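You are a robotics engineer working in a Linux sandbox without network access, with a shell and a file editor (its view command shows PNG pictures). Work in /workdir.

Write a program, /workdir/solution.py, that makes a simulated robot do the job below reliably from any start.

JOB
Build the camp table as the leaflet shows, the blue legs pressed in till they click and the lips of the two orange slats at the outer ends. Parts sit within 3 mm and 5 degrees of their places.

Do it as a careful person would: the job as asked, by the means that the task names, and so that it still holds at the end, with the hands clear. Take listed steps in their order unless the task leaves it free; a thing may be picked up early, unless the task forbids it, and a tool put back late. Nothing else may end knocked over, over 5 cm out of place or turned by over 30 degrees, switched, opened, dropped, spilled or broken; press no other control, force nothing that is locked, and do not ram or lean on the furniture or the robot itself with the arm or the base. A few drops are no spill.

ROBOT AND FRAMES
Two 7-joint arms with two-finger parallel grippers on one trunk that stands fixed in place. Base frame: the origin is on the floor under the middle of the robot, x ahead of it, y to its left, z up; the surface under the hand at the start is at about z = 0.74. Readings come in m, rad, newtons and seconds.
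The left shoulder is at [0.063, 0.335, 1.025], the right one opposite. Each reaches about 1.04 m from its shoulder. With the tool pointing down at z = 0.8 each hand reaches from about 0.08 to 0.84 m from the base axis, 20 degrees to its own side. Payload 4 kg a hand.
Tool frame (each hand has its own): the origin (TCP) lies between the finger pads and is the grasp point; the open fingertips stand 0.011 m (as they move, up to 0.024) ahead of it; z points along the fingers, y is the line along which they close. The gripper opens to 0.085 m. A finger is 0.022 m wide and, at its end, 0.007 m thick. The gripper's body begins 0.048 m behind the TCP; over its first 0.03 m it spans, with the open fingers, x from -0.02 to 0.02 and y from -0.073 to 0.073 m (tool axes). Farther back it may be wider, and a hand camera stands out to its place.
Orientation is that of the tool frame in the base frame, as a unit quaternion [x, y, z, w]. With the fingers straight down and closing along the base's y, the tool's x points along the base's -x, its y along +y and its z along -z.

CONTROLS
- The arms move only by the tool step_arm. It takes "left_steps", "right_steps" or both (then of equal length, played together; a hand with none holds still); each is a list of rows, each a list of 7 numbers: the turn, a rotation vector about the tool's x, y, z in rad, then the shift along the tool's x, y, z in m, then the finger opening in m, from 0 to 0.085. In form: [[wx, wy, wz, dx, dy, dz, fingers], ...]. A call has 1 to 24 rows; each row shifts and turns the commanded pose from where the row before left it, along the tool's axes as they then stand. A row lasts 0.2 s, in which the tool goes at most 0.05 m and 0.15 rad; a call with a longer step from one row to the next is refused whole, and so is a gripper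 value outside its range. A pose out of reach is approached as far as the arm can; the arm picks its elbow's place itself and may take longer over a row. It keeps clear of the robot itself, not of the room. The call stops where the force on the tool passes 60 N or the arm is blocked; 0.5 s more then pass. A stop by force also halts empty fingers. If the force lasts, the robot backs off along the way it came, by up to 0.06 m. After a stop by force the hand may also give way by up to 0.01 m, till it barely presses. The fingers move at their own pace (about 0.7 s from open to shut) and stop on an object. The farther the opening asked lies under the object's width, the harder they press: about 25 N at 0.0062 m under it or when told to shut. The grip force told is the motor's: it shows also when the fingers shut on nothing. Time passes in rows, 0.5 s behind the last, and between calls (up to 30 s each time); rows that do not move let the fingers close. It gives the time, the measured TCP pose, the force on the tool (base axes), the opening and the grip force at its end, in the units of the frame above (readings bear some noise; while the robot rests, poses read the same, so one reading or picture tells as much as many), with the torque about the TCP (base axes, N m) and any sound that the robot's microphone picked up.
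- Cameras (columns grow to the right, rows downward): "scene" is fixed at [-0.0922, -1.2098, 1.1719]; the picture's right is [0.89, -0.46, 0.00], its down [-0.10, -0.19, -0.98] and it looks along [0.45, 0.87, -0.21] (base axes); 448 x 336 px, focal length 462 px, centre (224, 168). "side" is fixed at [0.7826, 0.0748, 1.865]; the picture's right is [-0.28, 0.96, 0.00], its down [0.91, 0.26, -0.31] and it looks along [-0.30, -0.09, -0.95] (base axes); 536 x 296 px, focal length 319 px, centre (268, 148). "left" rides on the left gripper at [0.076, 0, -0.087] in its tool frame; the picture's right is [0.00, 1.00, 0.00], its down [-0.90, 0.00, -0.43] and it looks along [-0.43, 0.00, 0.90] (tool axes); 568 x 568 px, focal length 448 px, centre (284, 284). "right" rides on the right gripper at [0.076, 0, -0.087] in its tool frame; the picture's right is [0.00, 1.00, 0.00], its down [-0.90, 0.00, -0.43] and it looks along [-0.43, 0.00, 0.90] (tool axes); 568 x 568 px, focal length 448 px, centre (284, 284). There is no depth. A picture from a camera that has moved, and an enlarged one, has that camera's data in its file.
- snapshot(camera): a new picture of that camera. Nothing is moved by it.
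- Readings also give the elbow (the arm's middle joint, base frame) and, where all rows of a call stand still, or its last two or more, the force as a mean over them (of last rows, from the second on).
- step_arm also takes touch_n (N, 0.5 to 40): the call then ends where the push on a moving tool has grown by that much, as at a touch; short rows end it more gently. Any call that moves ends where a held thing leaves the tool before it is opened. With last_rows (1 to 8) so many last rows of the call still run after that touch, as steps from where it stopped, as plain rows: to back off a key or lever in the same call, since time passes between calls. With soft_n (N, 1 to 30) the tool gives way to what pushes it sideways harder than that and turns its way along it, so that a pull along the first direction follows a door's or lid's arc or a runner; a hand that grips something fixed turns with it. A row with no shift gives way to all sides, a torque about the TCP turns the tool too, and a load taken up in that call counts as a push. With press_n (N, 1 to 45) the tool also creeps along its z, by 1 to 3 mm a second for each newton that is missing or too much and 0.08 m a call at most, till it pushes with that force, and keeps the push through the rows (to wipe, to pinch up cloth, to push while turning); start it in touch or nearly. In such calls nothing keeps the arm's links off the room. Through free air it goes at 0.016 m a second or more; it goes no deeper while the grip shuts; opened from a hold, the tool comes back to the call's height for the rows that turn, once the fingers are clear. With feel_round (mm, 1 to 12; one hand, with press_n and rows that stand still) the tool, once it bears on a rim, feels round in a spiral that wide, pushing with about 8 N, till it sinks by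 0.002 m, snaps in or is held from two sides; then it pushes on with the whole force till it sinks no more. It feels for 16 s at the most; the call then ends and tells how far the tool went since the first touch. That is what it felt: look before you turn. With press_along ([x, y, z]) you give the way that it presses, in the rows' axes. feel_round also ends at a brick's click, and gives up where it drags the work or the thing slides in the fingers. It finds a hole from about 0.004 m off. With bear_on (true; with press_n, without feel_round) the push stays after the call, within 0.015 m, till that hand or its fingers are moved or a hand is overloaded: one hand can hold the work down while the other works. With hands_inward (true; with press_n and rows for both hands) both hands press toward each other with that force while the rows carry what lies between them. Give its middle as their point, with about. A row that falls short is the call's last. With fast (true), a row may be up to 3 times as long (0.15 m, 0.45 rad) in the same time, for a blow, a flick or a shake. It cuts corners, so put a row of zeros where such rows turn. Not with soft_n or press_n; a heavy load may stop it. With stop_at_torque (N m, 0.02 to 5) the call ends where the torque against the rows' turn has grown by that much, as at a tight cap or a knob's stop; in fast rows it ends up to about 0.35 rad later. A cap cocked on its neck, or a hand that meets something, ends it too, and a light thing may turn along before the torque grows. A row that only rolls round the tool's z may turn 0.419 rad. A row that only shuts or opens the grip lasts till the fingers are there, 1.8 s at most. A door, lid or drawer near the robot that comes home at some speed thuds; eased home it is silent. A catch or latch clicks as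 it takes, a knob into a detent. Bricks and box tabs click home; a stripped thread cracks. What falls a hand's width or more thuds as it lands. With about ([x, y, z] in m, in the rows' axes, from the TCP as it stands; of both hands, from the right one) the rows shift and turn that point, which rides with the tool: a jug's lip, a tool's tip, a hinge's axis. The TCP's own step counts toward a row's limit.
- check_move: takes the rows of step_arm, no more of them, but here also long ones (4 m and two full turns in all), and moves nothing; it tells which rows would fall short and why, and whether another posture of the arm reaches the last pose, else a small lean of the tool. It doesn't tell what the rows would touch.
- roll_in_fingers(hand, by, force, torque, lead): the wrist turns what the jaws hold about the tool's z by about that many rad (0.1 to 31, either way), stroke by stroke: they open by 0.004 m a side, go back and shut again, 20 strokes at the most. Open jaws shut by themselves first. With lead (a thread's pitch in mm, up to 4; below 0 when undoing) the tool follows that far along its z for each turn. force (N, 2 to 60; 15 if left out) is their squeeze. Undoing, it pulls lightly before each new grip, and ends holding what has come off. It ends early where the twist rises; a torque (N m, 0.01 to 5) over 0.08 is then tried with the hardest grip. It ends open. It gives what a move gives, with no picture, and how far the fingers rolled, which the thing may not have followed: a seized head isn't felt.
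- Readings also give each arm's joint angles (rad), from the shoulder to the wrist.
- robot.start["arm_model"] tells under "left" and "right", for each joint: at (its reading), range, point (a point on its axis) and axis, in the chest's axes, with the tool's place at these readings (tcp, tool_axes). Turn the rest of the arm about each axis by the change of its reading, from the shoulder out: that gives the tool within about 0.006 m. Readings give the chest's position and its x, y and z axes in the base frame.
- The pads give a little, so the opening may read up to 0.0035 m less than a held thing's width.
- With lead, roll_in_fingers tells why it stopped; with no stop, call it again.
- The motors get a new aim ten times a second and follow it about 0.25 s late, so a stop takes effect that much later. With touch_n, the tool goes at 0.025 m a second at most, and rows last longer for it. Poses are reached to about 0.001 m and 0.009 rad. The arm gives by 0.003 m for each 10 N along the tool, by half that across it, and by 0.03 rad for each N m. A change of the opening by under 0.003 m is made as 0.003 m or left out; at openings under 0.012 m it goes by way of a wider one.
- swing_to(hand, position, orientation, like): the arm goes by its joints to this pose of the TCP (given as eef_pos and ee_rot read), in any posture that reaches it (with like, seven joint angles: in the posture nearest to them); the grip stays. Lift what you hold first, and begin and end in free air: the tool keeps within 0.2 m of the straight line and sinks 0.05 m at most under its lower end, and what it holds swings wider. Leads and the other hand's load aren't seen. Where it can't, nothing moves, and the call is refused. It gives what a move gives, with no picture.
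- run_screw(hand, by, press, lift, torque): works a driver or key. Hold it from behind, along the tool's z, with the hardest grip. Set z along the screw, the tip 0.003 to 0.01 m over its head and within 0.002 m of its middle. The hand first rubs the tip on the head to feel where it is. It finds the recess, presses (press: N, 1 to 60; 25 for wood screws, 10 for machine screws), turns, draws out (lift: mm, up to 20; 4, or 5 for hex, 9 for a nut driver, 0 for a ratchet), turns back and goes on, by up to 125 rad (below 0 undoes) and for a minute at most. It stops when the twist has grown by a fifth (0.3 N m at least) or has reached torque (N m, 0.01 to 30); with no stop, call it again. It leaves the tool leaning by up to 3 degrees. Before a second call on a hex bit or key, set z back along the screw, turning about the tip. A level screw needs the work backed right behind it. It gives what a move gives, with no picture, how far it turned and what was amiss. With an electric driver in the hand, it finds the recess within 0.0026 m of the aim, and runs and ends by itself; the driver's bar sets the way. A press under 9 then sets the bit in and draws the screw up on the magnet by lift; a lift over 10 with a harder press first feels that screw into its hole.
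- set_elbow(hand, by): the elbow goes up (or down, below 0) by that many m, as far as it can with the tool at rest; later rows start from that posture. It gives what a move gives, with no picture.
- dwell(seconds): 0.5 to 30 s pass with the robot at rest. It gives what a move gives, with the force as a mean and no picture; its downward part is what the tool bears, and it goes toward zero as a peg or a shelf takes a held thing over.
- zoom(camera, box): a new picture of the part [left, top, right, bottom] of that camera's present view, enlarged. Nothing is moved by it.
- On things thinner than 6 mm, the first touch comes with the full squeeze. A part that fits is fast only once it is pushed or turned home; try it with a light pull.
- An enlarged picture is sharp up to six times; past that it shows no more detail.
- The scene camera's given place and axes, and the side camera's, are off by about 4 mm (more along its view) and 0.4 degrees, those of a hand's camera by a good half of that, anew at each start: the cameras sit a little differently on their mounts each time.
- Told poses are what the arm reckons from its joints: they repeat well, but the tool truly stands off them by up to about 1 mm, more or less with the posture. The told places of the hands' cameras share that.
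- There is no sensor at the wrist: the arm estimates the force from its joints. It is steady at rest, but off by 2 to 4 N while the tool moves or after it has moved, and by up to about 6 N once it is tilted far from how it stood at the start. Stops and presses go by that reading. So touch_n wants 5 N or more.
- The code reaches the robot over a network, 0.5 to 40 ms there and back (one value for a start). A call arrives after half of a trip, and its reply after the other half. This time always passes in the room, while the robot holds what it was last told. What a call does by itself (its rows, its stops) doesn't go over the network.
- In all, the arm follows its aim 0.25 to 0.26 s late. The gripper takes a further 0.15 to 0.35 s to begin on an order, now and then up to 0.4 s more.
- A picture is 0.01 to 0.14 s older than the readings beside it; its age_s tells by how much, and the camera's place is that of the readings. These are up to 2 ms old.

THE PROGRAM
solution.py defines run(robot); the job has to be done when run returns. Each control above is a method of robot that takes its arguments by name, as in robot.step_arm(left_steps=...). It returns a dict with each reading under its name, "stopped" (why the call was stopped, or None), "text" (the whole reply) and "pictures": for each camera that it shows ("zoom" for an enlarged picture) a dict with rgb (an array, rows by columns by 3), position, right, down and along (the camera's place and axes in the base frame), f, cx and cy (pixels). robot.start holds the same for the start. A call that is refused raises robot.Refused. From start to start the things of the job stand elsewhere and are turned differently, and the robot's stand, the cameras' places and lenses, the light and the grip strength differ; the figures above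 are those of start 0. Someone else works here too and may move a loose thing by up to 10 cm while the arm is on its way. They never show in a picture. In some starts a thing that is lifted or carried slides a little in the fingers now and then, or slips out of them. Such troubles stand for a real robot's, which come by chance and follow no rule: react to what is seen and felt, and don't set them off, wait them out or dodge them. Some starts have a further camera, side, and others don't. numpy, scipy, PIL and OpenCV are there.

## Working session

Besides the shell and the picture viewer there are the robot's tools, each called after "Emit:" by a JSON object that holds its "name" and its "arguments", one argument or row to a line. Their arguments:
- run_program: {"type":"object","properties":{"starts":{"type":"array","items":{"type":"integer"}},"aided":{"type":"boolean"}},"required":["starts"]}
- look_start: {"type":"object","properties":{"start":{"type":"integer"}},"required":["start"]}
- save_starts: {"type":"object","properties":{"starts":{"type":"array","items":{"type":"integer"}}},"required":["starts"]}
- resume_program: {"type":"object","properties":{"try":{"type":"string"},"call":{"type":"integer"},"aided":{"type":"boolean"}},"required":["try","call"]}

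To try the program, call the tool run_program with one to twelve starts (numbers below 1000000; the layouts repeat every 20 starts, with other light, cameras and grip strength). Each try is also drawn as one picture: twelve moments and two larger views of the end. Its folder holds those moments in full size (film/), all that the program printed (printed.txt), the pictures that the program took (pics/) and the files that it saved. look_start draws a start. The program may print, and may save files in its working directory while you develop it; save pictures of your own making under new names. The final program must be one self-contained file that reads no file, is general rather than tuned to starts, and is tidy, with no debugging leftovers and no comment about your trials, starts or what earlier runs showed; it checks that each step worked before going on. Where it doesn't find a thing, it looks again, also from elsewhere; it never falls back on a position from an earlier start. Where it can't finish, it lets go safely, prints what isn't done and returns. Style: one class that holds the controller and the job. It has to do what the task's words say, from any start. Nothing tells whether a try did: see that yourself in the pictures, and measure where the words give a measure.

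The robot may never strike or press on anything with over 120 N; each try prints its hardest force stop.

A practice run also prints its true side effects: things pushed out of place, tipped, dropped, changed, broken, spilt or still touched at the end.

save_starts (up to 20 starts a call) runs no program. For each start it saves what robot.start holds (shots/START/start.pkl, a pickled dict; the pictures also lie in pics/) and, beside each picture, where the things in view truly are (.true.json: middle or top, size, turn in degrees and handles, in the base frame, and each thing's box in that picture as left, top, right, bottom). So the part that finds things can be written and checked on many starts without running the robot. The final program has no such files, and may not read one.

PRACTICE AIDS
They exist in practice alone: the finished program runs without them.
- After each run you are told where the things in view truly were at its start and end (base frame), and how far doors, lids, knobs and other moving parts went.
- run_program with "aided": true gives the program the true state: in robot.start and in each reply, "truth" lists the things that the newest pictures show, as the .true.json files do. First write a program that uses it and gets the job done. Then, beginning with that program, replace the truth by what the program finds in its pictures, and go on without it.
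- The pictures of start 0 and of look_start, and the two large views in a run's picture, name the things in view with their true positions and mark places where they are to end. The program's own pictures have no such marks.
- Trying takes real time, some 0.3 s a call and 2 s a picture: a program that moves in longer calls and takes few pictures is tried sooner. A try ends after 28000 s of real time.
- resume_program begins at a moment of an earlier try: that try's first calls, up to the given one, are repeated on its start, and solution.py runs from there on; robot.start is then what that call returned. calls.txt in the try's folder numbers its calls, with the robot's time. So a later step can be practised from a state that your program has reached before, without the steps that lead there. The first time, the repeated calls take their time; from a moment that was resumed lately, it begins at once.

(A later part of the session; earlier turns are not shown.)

```bash
cd /workdir && cat src/d1_moving.py src/d2_looking.py
```

```text
class Setback(Exception):
    """Something is not as expected, so the scene has to be looked over again."""


class TableBuilder:
    """The controller of both arms, and the job."""

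    KIT = {"orange": 2, "bamboo": 5, "leg": 4, "rail": 2, "spine": 1, "skid": 2}
    AREA = (0.15, 1.05, -0.72, 0.72)
    LOOKOUTS = [(0.38, -0.24), (0.64, -0.24), (0.64, -0.48), (0.50, -0.40), (0.38, -0.48),
                (0.38, 0.24), (0.38, 0.0), (0.64, 0.0), (0.64, 0.24), (0.51, 0.46)]
    FURTHER_LOOKOUTS = [(0.50, -0.12), (0.74, -0.36), (0.44, -0.32), (0.50, -0.60),
                        (0.50, 0.12), (0.74, 0.12), (0.72, 0.40), (0.36, 0.48)]
    PATIENCE = 7     # setbacks in a row before it gives up

    def __init__(self, robot):
        self.robot = robot
        self.reading = robot.start
        chest = np.array(robot.start["chest position"])
        self.shoulder = {"left": chest + (0.063, 0.335, 0), "right": chest + (0.063, -0.335, 0)}
        self.aim = {hand: self.tool(hand) for hand in HANDS}
        self.opening = dict.fromkeys(HANDS, 0.085)
        self.held = dict.fromkeys(HANDS)
        self.busy = "left"
        self.told_mount, self.mount, self.cast = {}, {}, {}
        self.table, self.mat, self.site = 0.74, None, None
        self.parts, self.fixtures, self.decoys = [], [], []
        self.slots = dict.fromkeys(
            [SPINE, *SKIDS] + [("leg", (side, end)) for side in (1, -1) for end in (1, -1)] + RAILS
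            + [("bamboo", peg) for peg in (0, 1, 2, -1, -2)] + [("orange", 3), ("orange", -3)])

    # ------------------------------------------------------------ moving

    def tool(self, hand):
        pose = shift(*self.reading[hand + "_eef_pos"])
        pose[:3, :3] = Rotation.from_quat(self.reading[hand + "_ee_rot"]).as_matrix()
        return pose

    def force(self, hand):
        return np.array(self.reading[hand + "_contact_force"])

    def is_at(self, hand, goal):
        return distance(self.tool(hand), goal) < 0.003 and angle_between(self.tool(hand), goal) < 0.025

    def play(self, paths, **guard):
        """Leads the hands along equally long lists of poses; tells if nothing stopped them."""
        self.busy = next(iter(paths))
        for start in range(0, len(paths[self.busy]), 24):
            rows, aims = {hand + "_steps": [] for hand in paths}, dict(self.aim)
            for hand, path in paths.items():
                for pose in path[start:start + 24]:
                    step, aims[hand] = inverse(aims[hand]) @ pose, pose
                    row = np.r_[Rotation.from_matrix(step[:3, :3]).as_rotvec(), step[:3, 3], self.opening[hand]]
                    rows[hand + "_steps"].append(row.tolist())
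            self.reading = self.robot.step_arm(**rows, **guard)
            stopped = self.reading["stopped"]
            cut_short = stopped or "out of reach" in self.reading["text"]
            self.aim = {h: self.tool(h) if cut_short and h in paths else aims[h] for h in HANDS}
            if "left the tool" in str(stopped):
                self.settle(1.0)
            self.check_holds()
            if cut_short:
                return not stopped
        return True

    def settle(self, seconds=0.5):
        self.reading = self.robot.dwell(seconds=seconds)
        self.check_holds()

    def check_holds(self):
        """Keeps the held parts' poses up to date, and notices when one has slipped."""
        for hand, part in self.held.items():
            if not part:
                continue
            part.pose, opening = self.tool(hand) @ part.grip, self.reading[hand + "_opening"]
            if part.kind == "leg" and PIN_WIDTH - 0.002 < opening < part.width - 0.0025:
                pinched = apply(inverse(part.grip), 0.018 * UP)[2]
                part.width, part.grip = PIN_WIDTH, part.grip @ shift(z=pinched - PIN_AT)
                raise Setback("the leg has slid down to its pin")
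            if opening < part.width - 0.005:
                self.held = {h: None if p is part else p for h, p in self.held.items()}
                self.opening[hand] = part.width + 0.01
                self.forget(part)
                raise Setback(f"the {part.kind} left the {hand} hand")

    def move(self, hand, goal, step=0.045, **guard):
        return self.play({hand: between(self.shoulder[hand], self.aim[hand], goal, step)}, **guard)

    def follow(self, hand, path):
        """A move through free air, which has to arrive."""
        goal = path[-1]
        for _ in range(3):
            if not self.play({hand: path}):
                break
            if not self.is_at(hand, goal):
                self.settle()
            if self.is_at(hand, goal):
                return
            if np.linalg.norm(self.force(hand)) > 12:
                break
            self.aim[hand] = self.tool(hand)
            path = between(self.shoulder[hand], self.aim[hand], goal, 0.02)
        raise Setback(f"the {hand} hand did not get through")

    def glide(self, hand, goal, step=0.045):
        self.follow(hand, between(self.shoulder[hand], self.aim[hand], goal, step))

    def back_off(self, hand, length, step=0.045):
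        """Draws the hand back along its fingers."""
        self.glide(hand, within_reach(self.shoulder[hand], self.aim[hand] @ shift(z=-length)), step)

    def set_fingers(self, hand, opening):
        self.opening[hand] = float(np.clip(opening, 0, 0.085))
        self.play({hand: [self.aim[hand]]})

    def poke(self, hand, tool, drop):
        """Brings the shut fingers that far over a pose and feels down to it; tells if they got there."""
        self.set_fingers(hand, 0.0)
        self.travel(hand, moved(tool, drop * UP))
        self.move(hand, tool, drop / 3, touch_n=8)
        return distance(self.tool(hand), tool) < 0.004

    def relax(self, hand, direction):
        """Takes back the part of the command that only presses along the direction."""
        lag = (self.tool(hand) - self.aim[hand])[:3, 3] @ direction
        self.move(hand, moved(self.aim[hand], lag * direction), 0.01)

    def bear_down(self, hand, newtons, until_click=False):
        """Presses straight down in small steps; tells if a click was heard."""
        clicked = self.heard_click()
        for _ in range(16):
            missing = newtons - self.force(hand)[2]
            if missing < 1.5 or (clicked and until_click):
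                break
            moving = self.move(hand, moved(self.aim[hand], -np.clip(missing / 2, 2, 4) * MM * UP))
            clicked |= self.heard_click()
            if not moving:
                break
        return clicked

    def heard_click(self):
        return any(word in str(self.reading.get("heard")) for word in ("snap", "click"))

    def swing(self, hand, goal):
        """Goes by the joints to a pose in free air, ending elbow up; tells if that could be done."""
        side = np.sign(self.shoulder[hand][1])
        bearing = np.arctan2(*(wrist(goal) - self.shoulder[hand])[1::-1])
        like = [-side * bearing, 0.3, 0, 1.5, 0, 1.3, -side * wrap(heading(goal) - bearing)]
        try:
            self.reading = self.robot.swing_to(
                hand=hand, position=goal[:3, 3].tolist(), like=np.array(like).tolist(),
                orientation=Rotation.from_matrix(goal[:3, :3]).as_quat().tolist())
        except self.robot.Refused:
            return False
        self.aim[hand] = goal if self.is_at(hand, goal) else self.tool(hand)
        self.check_holds()
        return True

    def mend_posture(self, hand):
        """Undoes the shoulder's drift toward its stop, and the elbow's drift to the side."""
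        shoulder, joints = self.shoulder[hand], self.reading[hand + "_joint angles"]
        if abs(joints[0]) > 2.4 or abs(joints[2]) > (2.2 if self.held[hand] else 1.4):
            rise = max(0.0, self.table + 0.33 - self.aim[hand][2, 3])
            self.move(hand, within_reach(shoulder, moved(self.aim[hand], rise * UP)))
            if self.aim[hand][2, 3] > self.table + 0.28:
                self.swing(hand, self.aim[hand])
        out = unit(wrist(self.tool(hand)) - shoulder)
        elbow = self.reading[hand + "_elbow"] - shoulder
        if unit(elbow - (elbow @ out) * out) @ unit(UP - out[2] * out) < np.cos(35 * DEG):
            with suppress(self.robot.Refused):
                self.reading = self.robot.set_elbow(hand=hand, by=0.3)
            if not self.is_at(hand, self.aim[hand]):
                self.aim[hand] = self.tool(hand)
            self.check_holds()

    def unwind(self, hand):
        """Swings the arm into the posture that all other moves start from."""
        for x, z in ((0.42, 1.10), (0.48, 1.05), (0.38, 1.15)):
            if self.swing(hand, pointing_down((x, self.shoulder[hand][1], z), 0)):
                return

    # ------------------------------------------------------------ room to move

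    def width_mm(self, hand):
        return int(round(self.reading[hand + "_opening"] / MM))

    def obstacles(self, hand):
        """Everything the hand has to keep clear of."""
        other = HANDS[hand == "left"]
        things = [part for part in self.parts if part is not self.held[hand]]
        return things + self.fixtures + [body(hand_shape(self.width_mm(other)), self.aim[other])]

    def hand_points(self, hand):
        """The hand and its load, in the tool's frame."""
        part = self.held[hand]
        if part:
            return np.vstack([hand_shape(self.width_mm(hand)).skin, apply(part.grip, part.shape.skin)])
        return hand_shape(max(self.width_mm(hand), round(self.opening[hand] / MM))).skin

    def route(self, hand, goal):
        """Poses over the hand and over the goal, as low as leaves a clear way between them."""
        shoulder, start = self.shoulder[hand], self.aim[hand]
        points, things = self.hand_points(hand), self.obstacles(hand)
        near = min(clearance(apply(pose, points), things, 0.008) for pose in (start, goal)) - 0.001
        wide = min(0.018, near + 0.2 * np.hypot(*(goal - start)[:2, 3]) + 0.03 * angle_between(start, goal))
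        routes = []
        heights = np.arange(min(start[2, 3], goal[2, 3], 1.12), 1.13, 0.02)
        for height, back in itertools.product(heights, (0, 0.08)):
            vias = [within_reach(shoulder, moved(pose, (-np.clip(x - 0.6, 0, back), 0, max(0, height - z))))
                    for pose in (start, goal) for x, _, z in [pose[:3, 3]]]
            across = between(shoulder, *vias, 0.02, 0.1)
            upright = between(shoulder, start, vias[0], 0.02) + between(shoulder, vias[1], goal, 0.02)
            margin = min(clearance(apply(pose, points), things) - need
                         for poses, need in ((across, wide), (upright, near)) for pose in poses)
            if margin >= 0:
                return vias
            routes.append((margin, vias))
        return max(routes, key=first)[1]

    def travel(self, hand, goal):
        """Takes the hand to a pose in free air, over whatever stands in between."""
        self.mend_posture(hand)
        shoulder, (raised, above) = self.shoulder[hand], self.route(hand, goal)
        path = between(shoulder, raised, above, 0.04)
        if distance(self.aim[hand], raised) > MM:
            path = between(shoulder, self.aim[hand], raised, 0.04) + [raised] + path
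        self.follow(hand, path)
        if distance(above, goal) > 0:
            self.glide(hand, goal, 0.03)

    def park(self, hand):
        side = np.sign(self.shoulder[hand][1])
        rest = pointing_down((0.36, side * 0.52, 1.02), side * 0.3)
        if distance(self.aim[hand], rest) > 0.02:
            self.travel(hand, rest)
            self.mend_posture(hand)

    def make_way_for(self, hand):
        self.park(HANDS[hand == "left"])

    def withdraw(self):
        """Raises both hands off whatever they touch."""
        for hand in sorted(HANDS, key=lambda h: h == self.busy):
            self.aim[hand] = self.tool(hand)
            if self.aim[hand][2, 3] < self.table + 0.26:
                self.set_fingers(hand, self.opening[hand])
                self.move(hand, within_reach(self.shoulder[hand], moved(self.aim[hand], 0.04 * UP)), 0.015)

    # ------------------------------------------------------------ looking

    def snapshot(self, hand):
        self.settle()
        return self.robot.snapshot(camera=hand)["pictures"][hand]

    def view_from(self, hand, picture):
        tool = camera_pose(picture) @ inverse(self.told_mount[hand])
        cover = [body(fingers_shape(self.width_mm(hand)), tool)]
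        view = make_view(picture, tool @ self.mount[hand], cover, self.cast[hand])
        view.tool = tool
        return view

    def look(self, hand, resting=False):
        """A view from the hand; it also tells anew how the hand holds its part, which may rest on the mat."""
        view = self.view_from(hand, self.snapshot(hand))
        part = self.held[hand]
        if not part:
            self.aim[hand] = moved(self.aim[hand], (self.tool(hand) - self.aim[hand])[:3, 3])
            return view
        part.pose = view.tool @ part.grip
        frame = view.tool @ shift(z=0 if part.kind == "leg" else 0.016)
        spreads = [(2, 0.4, 1.5, 0.5, 2, 0.5), (8, 0.6, 5, 1, 10, 1)]
        if part.kind == "leg":
            spreads.append((4, 0.4, 18, 0.5, 3, 0.5))
        elif resting:
            frame, spreads = level(part.pose), [(2, 0.4, 0.6, 0.5, 0.4, 0.5), (6, 0.6, 1, 1, 0.6, 1)]
        elif abs(view.pose[:3, 2] @ part.pose[:3, 0]) > 0.88:     # seen end-on, its pitch hardly shows
            spreads = [(2, 0.4, 1, 0.5, 1, 0.5)]
        if not self.locate([part], [view], *spreads, frame=frame):
            raise Setback(f"the {part.kind} is not seen in the {hand} hand")
        part.grip = inverse(view.tool) @ part.pose
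        view.cover.append(body(part.shape, part.pose))
        return view

    def calibrate(self, hand, pictures, tools):
        """Finds the camera's colour cast and, from the finger pads, how it truly sits on the hand."""
        mounts = [inverse(tool) @ camera_pose(picture) for tool, picture in zip(tools, pictures)]
        told = shift(*np.mean([m[:3, 3] for m in mounts], axis=0))
        told[:3, :3] = Rotation.from_matrix([m[:3, :3] for m in mounts]).mean().as_matrix()
        result = fit([body(pads_shape(self.reading[hand + "_opening"] / MM), np.eye(4))],
                     [make_view(picture, told) for picture in pictures],
                     (1.6, 1.6, 2.6, 0.25, 0.25, 0.25), told)
        self.told_mount[hand], self.cast[hand] = told, colour_cast(pictures)
        self.mount[hand] = inverse(result.motion) @ told if result.share > 0.35 else told

    def look_down(self, hand, spots, height):
        """Views straight down from over the spots, with the hand empty."""
        self.make_way_for(hand)
        self.opening[hand] = 0.085
        pictures, tools = [], []
        for x, y in spots:
            for lift in (0, 0.05, 0.1):
                pose = within_reach(self.shoulder[hand], pointing_down((max(x, 0.36), y, height + lift), 0, 25 * DEG))
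                if clearance(apply(pose, self.hand_points(hand)), self.obstacles(hand)) > 0.03:
                    break
            self.travel(hand, pose)
            pictures.append(self.snapshot(hand))
            tools.append(self.tool(hand))
        if hand not in self.mount:
            self.calibrate(hand, pictures, tools)
        return [self.view_from(hand, picture) for picture in pictures]

    def survey(self, lookouts):
        """Views of the whole table, each hand on its own side."""
        return (self.look_down("right", [spot for spot in lookouts if spot[1] < 0], 1.10)
                + self.look_down("left", [spot for spot in lookouts if spot[1] >= 0], 1.10))

    def look_round(self, pose):
        """Closer views of one place, from four sides."""
        x, y = pose[:2, 3]
        hand = self.busy if abs(y) < 0.12 else HANDS[int(y < 0)]
        corners = ((-0.11, -0.08), (0.03, -0.08), (0.03, 0.08), (-0.11, 0.08))
        return self.look_down(hand, [(x + dx, y + dy) for dx, dy in corners], self.table + 0.27)

    def measure(self, things, views, *spreads, frame=None):
        """Fits the things as one rigid group; a later, wider spread has to do clearly better."""
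        others = [t for t in self.parts + self.fixtures if not among(t, [*things, *self.held.values()])]
        frame = level(things[0].pose) if frame is None else frame
        bare_leg = things[0].kind == "leg" and (among(things[0], self.held.values()) or not stands(things[0]))
        best = None
        for spread in spreads:
            result = fit(things, views, spread, frame, others, bare_leg)
            result.poses = [result.motion @ thing.pose for thing in things]
            result.good = result.count >= 25 and result.share > 0.3
            result.evidence = result.count * (result.share - 0.25)
            result.hits = result.count * result.share * result.good
            if not best or (result.evidence > 1.05 * max(best.evidence, 0) + 6 and result.hits >= 0.8 * best.hits):
                best = result
        return best

    def locate(self, things, views, *spreads, frame=None):
        """Corrects the things' poses from the views; tells if they were seen."""
        result = self.measure(things, views, *spreads, frame=frame)
        if result.good:
            for thing, pose in zip(things, result.poses):
                thing.pose = pose
        return result.good

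    def measure_loose(self, part, views, *doubts):
        """Fits a part that stands or lies by itself, and may be off by so many mm."""
        if stands(part):
            return self.measure([part], views, *[(mm, mm, 1.5, 0.8, 0.8, 0) for mm in doubts], frame=part.pose)
        axis = long_axis(part.kind, part.pose)
        middle = apply(part.pose, np.array([0, 0, 0.04 * (part.kind == "leg")]))
        flat = np.abs(part.pose[2, :3]).max() > np.cos(2 * DEG) and middle[2] < self.mat.pose[2, 3] + 0.022
        spreads = []
        for mm in doubts:
            yaw = mm * (1.0 if part.kind == "leg" else 0.5)
            rise, roll, pitch = (0.4 * mm, 0.5, 0.5) if flat else (mm, 3 + mm, 1 + yaw)
            spreads.append((mm, mm, rise, roll * (part.kind != "leg"), pitch, yaw))
        return self.measure([part], views, *spreads, frame=spanning(middle - axis, middle + axis))

    def turn_right_side_up(self, skid, views):
        """Tells a flat skid's top from its bottom by the mouths of its sockets."""
        over = turn("x", np.pi)
        upright = skid.pose if skid.pose[2, 2] > 0 else skid.pose @ over
        if upright[2, 2] > 0.7:
            others = [part for part in self.parts if part is not skid]
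            result = fit([body(MOUTHS, upright)], views, (0.7, 0.7, 0.7, 0, 0, 0.2), upright, others)
            if result.count >= 20:
                skid.pose = upright if result.share > 0.22 else upright @ over
```

```bash
cd /workdir && cat src/d3_finding.py src/d4_places.py
```

```text
    # ------------------------------------------------------------ finding things

    def forget(self, part):
        self.parts = [p for p in self.parts if p is not part]

    def built(self):
        return [part for part in self.slots.values() if part]

    def loose(self, *kinds):
        taken = self.built() + list(self.held.values())
        return [part for part in self.parts if part.kind in kinds and not among(part, taken)]

    def missing(self, *kinds):
        return sum(self.KIT[kind] for kind in kinds) - sum(part.kind in kinds for part in self.parts)

    def find_mat(self, views):
        top = self.table + MAT_THICKNESS
        found = match(make_chart(views, self.AREA, top), "mat", 1, np.arange(-15, 16) * DEG)
        if not found:
            raise Setback("the mat is not seen")
        pose = shift(*found[0][:2], top) @ turn("z", found[0][2])
        self.mat = body(MAT, fit([body(MAT, pose)], views, (3, 3, 0, 0, 0, 0.5), pose).motion @ pose)

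    def find_leaflet(self, views):
        chart = make_chart(views, self.AREA, self.table + 0.01)
        options = []
        for x, y, yaw in match(chart, "leaflet", 5, np.arange(-60, 61, 3) * DEG):
            pose = shift(x, y, self.table) @ turn("z", yaw)
            result = fit([body(LEAFLET, pose)], views, (12, 15, 0, 0, 0, 2), pose)
            if result.share > 0.35 and result.count > 50:
                options.append((result.count * (result.share - 0.25), result.motion @ pose))
        return body(LEAFLET, max(options, key=first)[1]) if options else None

    def relief(self, things):
        """A height map of the table, the mat and the things."""
        size = [int((high - low) / CELL) for low, high in (self.AREA[2:], self.AREA[:2])]
        heights = np.full(size, self.table, np.float32)
        solids = [apply(thing.pose, corners) for thing in [self.mat, *things] for corners in thing.shape.solids]
        for corners in sorted(solids, key=lambda c: c[:, 2].max()):
            cells = np.round((corners[:, :2] - self.AREA[::2]) / CELL).astype(np.int32)
            cv2.fillConvexPoly(heights, cv2.convexHull(cells), float(corners[:, 2].max()))
        return heights

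    def read_map(self, chart, points):
        cells = np.round((points[..., :2] - self.AREA[::2]) / CELL).astype(int)
        return chart[np.clip(cells[..., 1], 0, len(chart) - 1), np.clip(cells[..., 0], 0, chart.shape[1] - 1)]

    def resting(self, kind, frame, way, relief):
        """The pose in which a part, lying that way in the level frame, comes to rest."""
        rolls = [0, -8, 8, -14, 14, -22, 22, -32, 32] if kind in SLATS and self.site is not None else [0]
        pitches = np.r_[-15:16] if self.site is None else np.r_[-40:-15:3, -15:16, 16:41:3]
        tilts = np.array(list(itertools.product(pitches, rolls)))
        poses = np.tile(np.eye(4), (len(tilts), 1, 1))
        poses[:, :3, :3] = Rotation.from_euler("YX", tilts * DEG).as_matrix()
        poses = frame @ poses @ way
        points = SHAPES[kind].skin @ poses[:, :3, :3].transpose(0, 2, 1) + poses[:, None, :3, 3]
        rises = (self.read_map(relief, points) - points[..., 2]).max(axis=1)
        best = np.argmin(rises + 1e-5 * np.abs(tilts).sum(axis=1))
        return moved(poses[best], rises[best] * UP)

    def candidates(self, kind, views, raised):
        """For each place where a part of that kind may be: the poses it may have there."""
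        top, count = self.mat.pose[2, 3], 3 * self.missing(*SLATS if kind in SLATS else [kind]) // 2 + 3
        corners = apply(self.mat.pose, self.mat.shape.corners)
        low, high = corners.min(axis=0), corners.max(axis=0)
        area = (low[0] - 0.03, high[0] + 0.22, low[1] - 0.12, high[1] + 0.12)
        blockers = self.parts + [f for f in self.fixtures if f.shape is LEAFLET]
        below = [part for part in self.parts if skin_of(part)[:, 2].max() < top + 2 * raised + 0.005]
        relief = self.relief(below + [f for f in self.fixtures if f.shape is not LEAFLET])
        ways = ways_to_lie(kind)
        if kind in SLATS and self.site is None:
            relief, ways = relief + RACK_HEIGHT, [way for way in ways if way[2, 2] > 0.7]
        places = [[moved(self.goal(key), lift * UP) for lift in (0, 0.008)]
                  for key in self.ready_slots() if key[0] == kind != "spine" and not raised]
        outlines = [(kind, 0.019 + raised, ways)] * (kind != "leg")
        if kind in SLATS and self.site is not None and not raised:
            outlines.append(("slat on edge", 0.042, [way for way in ways if abs(way[2, 2]) < 0.7]))
            places += [[level(slat.pose) @ shift(0, side, 0.014) @ way for way in ways if way[2, 2] > 0.7
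                        for side in (-0.009, 0.009)] for slat in self.parts if slat.kind in SLATS]
        for name, height, turns in outlines:
            for x, y, yaw in match(make_chart(views, area, top + height, blockers), name, count):
                places.append([self.resting(kind, shift(x, y, top) @ turn("z", yaw), way, relief) for way in turns])
        if kind == "leg" and not raised:
            for x, y in match_standing(views, area, top + CUP_HEIGHT, blockers, count + 4):
                places.append([shift(x, y, top + foot) for foot in (CUP_HEIGHT, 0)])
            known = [thing for thing in blockers if among(thing.shape, (LEAFLET, SHAPES["leg"]))]
            for middle, axis in match_fallen(views, area, top, known, count) if self.site is not None else ():
                frame = spanning(middle - axis, middle + axis)
                places.append([frame @ turn("y", -np.arcsin(axis[2])) @ way for way in ways]
                              + [self.resting(kind, frame, way, relief) for way in ways])
        return places

    def weigh(self, part, views):
        """Fits a supposed part and tells how much speaks for it; nothing where it is not there."""
        if paint_share(part, views, self.parts) < 0.25:
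            return 0.0
        result = self.measure_loose(part, views, 5)
        part.pose = result.poses[0]
        paint = paint_share(part, views, self.parts)
        if result.count < 200 or result.share < 0.36 or result.cross_share < 0.2 or paint < 0.45:
            return 0.0
        if any(overlap(part, decoy) > 0.7 for decoy in self.decoys if decoy.kind == part.kind):
            return 0.0
        if part.kind in SLATS:
            paint = 0.2 + paint_share(part, views, self.parts, part.kind)
        return result.evidence * paint * (1 if part.pose[2, 2] > 0.7 else 0.8)

    def search(self, kind, views, raised):
        """The likeliest part of that kind at each place where one may be, with its weight."""
        found = []
        for poses in self.candidates(kind, views, raised):
            parts = [new_part(kind, pose) for pose in poses]
            found.append(max(((self.weigh(part, views), part) for part in parts), key=first))
        return found

    def find_parts(self, views, least=CLEARLY_SEEN):
        """Adds the parts that the views show with at least that weight and the model lacks."""
        heights = (0.0,) if self.site is None else (0.0, 0.016, 0.06, 0.10)
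        slats_missing = self.missing(*SLATS)
        for kind in filter(self.missing, self.KIT):
            found = [option for raised in heights for option in self.search(kind, views, raised)]
            for weight, part in sorted(found, key=first, reverse=True):
                apart = all(overlap(part, other) < 0.3 for other in self.parts)
                if weight > least and apart and self.missing(kind):
                    if kind == "skid":
                        self.turn_right_side_up(part, views)
                    self.parts.append(part)
        if slats_missing and not self.missing(*SLATS):
            self.sort_slats(views)

    def sort_slats(self, views):
        """Tells the orange slats from the others by comparing their colours."""
        def orangeness(slat):
            others = [part for part in self.parts if part is not slat]
            return (paint_share(slat, views, others, "orange") - paint_share(slat, views, others, "bamboo")
                    + 0.02 * (slat.kind == "orange"))

        slats = sorted(self.loose(*SLATS), key=orangeness, reverse=True)
        for slat, kind in zip(slats, sorted((slat.kind for slat in slats), reverse=True)):
            slat.kind, slat.shape = kind, SHAPES[kind]

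    def explore(self):
        """The first look round: the mat, the leaflet, the parts and what they are stored in."""
        self.parts, self.fixtures = [], []
        for hand in HANDS[::-1]:
            self.unwind(hand)
        views, leaflet = [], None
        for lookouts, least in ((self.LOOKOUTS, CLEARLY_SEEN), (self.FURTHER_LOOKOUTS, FAINTLY_SEEN)):
            views += self.survey(lookouts)
            self.find_mat(views)
            leaflet = leaflet or self.find_leaflet(views)
            self.fixtures = [leaflet] * bool(leaflet)
            self.find_parts(views, least)
            if leaflet and not self.missing(*self.KIT):
                break
        slats = self.loose(*SLATS)
        if not slats:
            raise Setback("no slat is seen")
        top = np.median([slat.pose[2, 3] for slat in slats]) - 0.006 - RACK_HEIGHT
        self.table, self.mat.pose[2, 3] = top - MAT_THICKNESS, top
        for part in slats + list(filter(stands, self.parts)):
            stored = shift(*part.pose[:2, 3], top) @ turn("z", heading(self.mat.pose))
            self.fixtures.append(body(CUP if part.kind == "leg" else RACK, stored))
        self.choose_site()

    def find_frame(self, views):
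        """Searches widely for the frame, which has been pushed away."""
        built, middle, results = self.built(), self.slots[SPINE].pose, []
        poses, offsets = [part.pose for part in built], (-0.06, 0, 0.06)
        for x, y, yaw in itertools.product(offsets, offsets, range(-40, 41, 20)):
            for part, pose in zip(built, poses):
                part.pose = middle @ shift(x, y) @ turn("z", yaw * DEG) @ inverse(middle) @ pose
            results.append(self.measure(built, views[:8], (25, 25, 0, 0, 0, 7)))
        best = max(results, key=lambda result: result.evidence)
        for part, pose in zip(built, best.poses if best.good else poses):
            part.pose = pose

    def has_left(self, key, views):
        """Tells if a built part has clearly left its place."""
        part = self.slots[key]
        result = self.measure([part], views, (2, 2, 1.5, 0.5, 0.5, 1), (3, 3, 6, 2, 3, 2))
        elsewhere = result.good and not self.sits(new_part(part.kind, result.poses[0]), key, 1.3)
        return result.count > 300 and (elsewhere or result.share < 0.2)

    def check_built(self, views):
        """Counts parts that have left their places as loose again; all slats, if several have."""
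        slats = [key for key in self.slots if key[0] in SLATS and self.slots[key]]
        left = [key for key in slats if self.has_left(key, views)]
        self.slots.update(dict.fromkeys(slats if len(left) > 1 else left))
        for key, part in reversed(self.slots.items()):
            carries = any(key in parents(other) for other in self.slots if self.slots[other])
            if part and key[0] in ("spine", "skid", "rail") and not carries and self.has_left(key, views):
                self.slots[key] = None

    def check_loose(self, views):
        """Measures the loose parts anew and forgets those that are clearly gone; tells if much has changed."""
        changed = False
        for part in self.loose(*self.KIT):
            result = self.measure_loose(part, views, 2.5, 10)
            if result.count > 300:
                changed |= distance(part.pose, result.poses[0]) > 0.005
                part.pose = result.poses[0]
                if not result.good or paint_share(part, views, [p for p in self.parts if p is not part]) < 0.3:
                    self.forget(part)
                    changed = True
        return changed

    def take_stock(self, views):
        """Brings the whole model in line with the views."""
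        if not self.succeeds(lambda: self.track(views, [SPINE, *SKIDS])) and len(self.built()) > 2:
            self.find_frame(views)
        self.find_parts(views)
        self.check_built(views)
        if self.check_loose(views):
            self.find_parts(views)

    def follow_up(self, views):
        """Closer views of the places where the views hint at a missing part."""
        known = list(self.parts)
        self.find_parts(views, FAINTLY_SEEN)
        hints = self.parts[len(known):]
        closer = [view for hint in hints[:2] for view in self.look_round(hint.pose)]
        self.parts = known
        return closer

    def review(self, thorough):
        """Looks round the place of the trouble, and farther afield while a part is missing."""
        spot = self.aim[self.busy]
        views = self.look_round(spot)
        if self.built() and np.hypot(*(self.slots[SPINE].pose - spot)[:2, 3]) > 0.12:
            views += self.look_round(self.slots[SPINE].pose)
        if not thorough:
            self.take_stock(views)
        for lookouts in (self.LOOKOUTS, self.FURTHER_LOOKOUTS):
            if thorough or self.missing(*self.KIT):
                views += self.survey(lookouts)
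                views += self.follow_up(views)
                self.take_stock(views)
                thorough = False
        if self.missing(*self.KIT):
            self.decoys = []
            self.find_parts(views, FAINTLY_SEEN)

    # ------------------------------------------------------------ places

    def open_slots(self):
        return [key for key, part in self.slots.items() if not part]

    def ready_slots(self):
        return [key for key in self.open_slots() if all(self.slots[parent] for parent in parents(key))]

    def goal(self, key):
        """Where the part of that slot belongs, going by the parts that carry it."""
        kind, index = key
        carriers = [self.slots[parent].pose for parent in parents(key)]
        if kind == "spine":
            return self.site
        if kind == "skid":
            return carriers[0] @ shift(index * SKID_AT) @ turn("z", -np.pi / 2)
        if kind == "leg":
            return carriers[0] @ shift(index[1] * SOCKET_AT, 0, LEG_FOOT)
        if kind == "rail":
            return spanning(*(apply(leg, RAIL_OVER_FOOT * UP) for leg in carriers))
        pegs = [apply(rail, np.array([index * PEG_PITCH, 0, SLAT_OVER_RAIL])) for rail in carriers]
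        return spanning(*pegs[::-1] if index < 0 else pegs)

    def sits(self, part, key, lenience=1.0, proud=0.0):
        """Tells if the part is in that slot, or stands no more than so much proud of it."""
        goal = self.goal(key)
        offset, angle = misfit(part.kind, part.pose, goal)
        offset[2] -= np.clip(offset[2], 0, proud)
        slack, most_askew = SLACK.get(part.kind, SLACK["slat"])
        askew = np.arccos(min(1.0, abs(long_axis(part.kind, part.pose) @ long_axis(part.kind, goal))))
        return ((np.abs(offset) < np.multiply(slack, (1, 1, lenience)) * MM).all()
                and askew < most_askew * lenience * DEG and angle < 12 * DEG)

    def seat(self, part, key):
        """Enters a part as built, its pose named the same way round as its goal."""
        goal = self.goal(key)
        twist = wrap(heading(part.pose) - heading(goal), np.pi) * (part.kind != "leg")
        part.pose = shift(*part.pose[:2, 3], goal[2, 3]) @ turn("z", heading(goal) + twist)
        self.slots[key] = part

    def skid_with_legs(self, side):
        return [key for key in (("skid", side), ("leg", (side, 1)), ("leg", (side, -1))) if self.slots[key]]

    def track(self, views, keys):
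        """Measures anew all that is built, and then the parts of those slots, which have some play."""
        built = self.built()
        if not built:
            return
        if not (self.locate(built, views, (3, 3, 0, 0, 0, 1.2), (12, 8, 0, 0, 0, 3))
                or self.locate(built, views, (30, 30, 0, 0, 0, 8))):
            raise Setback("the frame is no longer where it was")
        for key in (key for key in keys if self.slots[key] and key[0] != "leg"):
            group, spreads = [key], [(0.6, 0.6, 0, 0, 0, 0.3)]
            if key[0] == "skid":
                group = self.skid_with_legs(key[1])
                spreads = [(0.5, 0.7, 0, 0, 0, 0.4), (1, 7, 0, 0, 0, 2)]
            elif key == SPINE:
                spreads = [(1.5, 0.6, 0, 0, 0, 0.3), (12, 1, 0, 0, 0, 1)]
            if key[0] == "rail" or not all(map(self.slots.get, RAILS)):
                self.locate([self.slots[k] for k in group], views, *spreads)

    def room(self, things):
        """A map of the distance to the things and to the mat's edge."""
        return distance_map(np.abs(self.relief(things) - self.mat.pose[2, 3]) < MM)

    def room_at(self, room, points, yaw):
        """Places all over the mat, and the room that the points would have at each."""
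        rows, columns = np.nonzero(self.room([]) > 0.01)
        places = np.c_[columns, rows] * CELL + self.AREA[::2]
        plan = np.unique(np.round(points[:, :2] / 0.004), axis=0) * 0.004 @ turn("z", yaw)[:2, :2].T
        return places, np.min([self.read_map(room, places + point) for point in plan], axis=0)

    def choose_site(self):
        """The spine's place: clear of racks and mat edges, then of loose parts, then handy."""
        yaw = heading(self.mat.pose) + np.pi / 2
        places, hard = self.room_at(self.room(self.fixtures + self.loose(*SLATS, "leg")), SITE.skin, yaw)
        bare = self.relief(self.loose("rail", "skid")) - self.relief([]) < MM
        _, soft = self.room_at(distance_map(bare), SITE.skin, yaw)
        score = 10 * np.minimum(hard, 0.016) + np.minimum(soft, 0.04) - 0.15 * np.abs(places[:, 0] - 0.45)
        best = places[score > score.max() - 1e-4].mean(axis=0)
        self.site = shift(*best, self.mat.pose[2, 3] + 0.012) @ turn("z", yaw)

    def site_body(self):
        return body(SITE, self.slots[SPINE].pose if self.slots[SPINE] else self.site)

    def in_the_way(self, part):
        return clearance(skin_of(part), [self.site_body()]) < 0.004

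    def spare_places(self, part, way):
        """Roomy poses on the mat, off the site, for a part that lies that way."""
        room = self.room([p for p in self.parts if p is not part] + self.fixtures + [self.site_body()])
        points, options = apply(way, part.shape.skin), []
        for yaw in heading(self.mat.pose) + np.arange(0, 360, 30) * DEG:
            places, margin = self.room_at(room, points, yaw)
            score = np.minimum(margin, 0.035) - 0.02 * np.linalg.norm(places - self.site[:2, 3], axis=1)
            for side in (-1, 1):
                best = np.argmax(score + 0.01 * side * np.sign(places[:, 1] - self.site[1, 3]))
                if margin[best] > 0.006:
                    place = shift(*places[best], self.mat.pose[2, 3] - points[:, 2].min())
                    options.append((-score[best], place @ turn("z", yaw) @ way))
        return [pose for _, pose in sorted(options, key=first)]

    # ------------------------------------------------------------ planning grasps

    def crowding(self, part, tool, opening):
        """A cost for the lack of room round the hand at a pose and just behind it."""
        points = hand_shape(round(opening / MM)).skin
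        points = apply(tool, np.vstack([points, points - (0, 0, 0.02)]))
        floor = min(points[:, 2].min() - self.table, clearance(points, [self.mat]))
        room = clearance(points, [t for t in self.parts + self.fixtures if t is not part], 0.008)
        return np.inf if min(floor, room) < 0.0004 else 4 * float(ramp(room, 0.007, 0.0))

    def suits(self, part, way):
        """A cost for taking the part with that grasp, apart from the arm's strain."""
        itself = [body(part.shape, np.eye(4))]
        for tool, opening, need in ((way.tool, way.width + 0.003, 0.0003), (way.approach, way.opening, 0.0015)):
            if clearance(apply(tool, hand_shape(round(opening / MM)).skin), itself) < need:
                return np.inf
        cost = self.crowding(part, part.pose @ way.approach, way.opening)
        return max(cost, self.crowding(part, part.pose @ way.approach, way.width) - 1) if cost < np.inf else cost

    def strain_at(self, hand, tool, flattest=60 * DEG):
        """The strain at a pose from which the hand has to rise."""
        if -tool[2, 2] < np.cos(flattest):
            return np.inf
        return max(strain(self.shoulder[hand], pose) for pose in (tool, moved(tool, 0.03 * UP)))

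    def strain_of(self, hand, part, way):
        """The strain of taking a part with that grasp; a slat may be taken from the side at a pinch."""
        tool = part.pose @ way.approach
        if part.kind in SLATS:
            return self.strain_at(hand, tool, 100 * DEG) + 3 * ramp(tool[2, 2], -0.6, -0.3)
        return self.strain_at(hand, tool)

    def picks(self, part, cramped=False):
        """The hands and grasps that reach a loose part, the handiest first."""
        options = [(way.cost + self.strain_of(hand, part, way), hand, way)
                   for hand in HANDS for way in grasps_of(part, cramped)]
        return sorted((option for option in options if option[0] < np.inf), key=first)

    def plan(self, part, goals, cramped=False):
        """The best hand and grasp to bring a loose part to one of the goals; None if there is none."""
        ends = [goal @ same for goal in goals for same in alike(part.kind)]
        best = SimpleNamespace(cost=np.inf)
        for cost, hand, way in self.picks(part, cramped):
            if cost >= best.cost:
                break
            places = sorted(((self.strain_at(hand, end @ way.tool), end) for end in ends), key=first)
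            if places and cost + places[0][0] < best.cost:
                cost += self.suits(part, way)
            for more, end in places:
                if cost + more < best.cost:
                    more += self.crowding(part, end @ way.tool, way.width + 0.006)
                if cost + more < best.cost:
                    best = SimpleNamespace(cost=cost + more, hand=hand, way=way, part=part)
        return best if best.cost < np.inf else None

    def plan_any(self, parts, goals):
        """The best plan for any of the parts, with a cramped grasp only where no other does well."""
        plans = []
        for cramped in (False, True):
            if all(plan.cost > 8 for plan in plans):
                plans += filter(None, (self.plan(part, goals, cramped) for part in parts))
        return min(plans, key=lambda plan: plan.cost, default=None)

    def frees(self, part, stroke):
        """Tells if the part can slide by that stroke, and can then be taken."""
        pose, skin, on_mat = part.pose, skin_of(part), self.room([]) > 0.01
        things = [thing for thing in [self.mat, *self.parts, *self.fixtures] if thing is not part]
        swept = np.vstack([skin + share * stroke for share in (0.3, 0.65, 1)])
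        middle = skin.mean(axis=0)
        modest = np.linalg.norm(stroke) < 0.03 or unit(stroke) @ unit(self.mat.pose[:3, 3] - middle) > 0.3
        stays = self.read_map(on_mat, middle + stroke) or (modest and not self.read_map(on_mat, middle))
        if not stays or min(clearance(swept, [thing]) for thing in things) < -0.003:
            return False
        part.pose = moved(pose, stroke)
        free = any(self.suits(part, way) < 3 for _, _, way in self.picks(part))
        part.pose = pose
        return free

    def plan_shove(self, part):
        """The shortest push with shut fingers that frees a hemmed-in part; None if there is none."""
        skin, axis = skin_of(part), long_axis(part.kind, part.pose)
        middle = (skin.min(axis=0) + skin.max(axis=0)) / 2
        for length, quarters in itertools.product((0.02, 0.045, 0.075), range(4)):
            frame = spanning(middle - axis, middle + axis) @ turn("z", quarters * np.pi / 2)
            local, stroke = apply(inverse(frame), skin), length * frame[:3, 0]
            local = local[np.abs(local[:, 1]) < 0.011]
            rear = local[local[:, 0] < local[:, 0].min() + 0.007]
            options = []
            for hand, depth, yaw, lean in itertools.product(HANDS, (0.009, 0.006), range(4), (0, -15, 15, 30)):
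                tip = apply(frame, np.array([rear[:, 0].min() - 0.017, 0, rear[:, 2].max() - depth]))
                start = pointing_down(tip, heading(frame) + yaw * np.pi / 2, lean * DEG) @ shift(z=-fingertip(0))
                end = moved(start, stroke + 0.005 * frame[:3, 0])
                cost = abs(lean) / 15 - 300 * depth + max(self.strain_at(hand, tool) for tool in (start, end))
                options.append((cost, SimpleNamespace(hand=hand, start=start, end=end)))
            for cost, plan in sorted(options, key=first) if self.frees(part, stroke) else ():
                poses = [(None, plan.start)] + [(part, moved(plan.end, -stroke * i / 4)) for i in range(4)]
                if cost < np.inf and all(self.crowding(pushed, tool, 0) < 3.5 for pushed, tool in poses):
                    return plan
        return None

    def best_turn(self, hand, goal):
        """Of the alike turns at the goal, the handiest for the held part; None if there is none."""
        part, options = self.held[hand], []
        for same in alike(part.kind):
            tool = goal @ same @ inverse(part.grip)
            cost = self.strain_at(hand, tool)
            if cost < np.inf:
                cost += min(9, self.crowding(part, tool, part.width + 0.006))
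            options.append((cost, same))
        cost, same = min(options, key=first)
        return same if cost < np.inf else None

    def plan_handover(self, part, giver, way):
        """A meeting pose and a grasp by which the other hand gets the part a quarter turn further."""
        def strain_there(hand, tool):
            from_own_side = tool[1, 2] * self.shoulder[hand][1] < 0
            return self.strain_at(hand, tool) if from_own_side else np.inf

        taker, options = HANDS[giver == "left"], []
        for flip, quarters in itertools.product((np.eye(4), HALF_TURN), range(4)):
            meeting = shift(0.46, 0, self.table + 0.23) @ flip @ turn("x", (45 + 90 * quarters) * DEG)
            cost = strain_there(giver, meeting @ way.tool)
            for other in grasps_from(part.kind, 1 - side_toward(-way.tool[:3, 2]) % 2) if cost < np.inf else ():
                if other.opening > other.width + 0.015:
                    options.append((cost + other.cost + strain_there(taker, meeting @ other.tool), other, meeting))
        giving = body(hand_shape(round(way.opening / MM)), way.tool)
        for cost, other, meeting in sorted(options, key=first):
            points = apply(other.tool, hand_shape(round(other.opening / MM)).skin)
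            if (cost < np.inf and clearance(points, [giving]) > 0.018
                    and clearance(points, [body(part.shape, np.eye(4))]) > 0.004):
                return SimpleNamespace(cost=cost, giver=giver, taker=taker, way=other, meeting=meeting)
        return None

    def plan_turning(self, part):
        """The best pick-up of a part by a wrong side, such that it can be handed over."""
        for cramped in (False, True):
            best = SimpleNamespace(cost=np.inf)
            for cost, hand, way in self.picks(part, cramped):
                if cost >= best.cost:
                    break
                cost += self.suits(part, way) if wrong_side(part.kind, -way.tool[:3, 2]) else np.inf
                handover = self.plan_handover(part, hand, way) if cost < best.cost else None
                if handover and cost + handover.cost < best.cost:
                    best = SimpleNamespace(cost=cost + handover.cost, hand=hand, way=way, part=part)
            if best.cost < np.inf:
                return best
        return None
```

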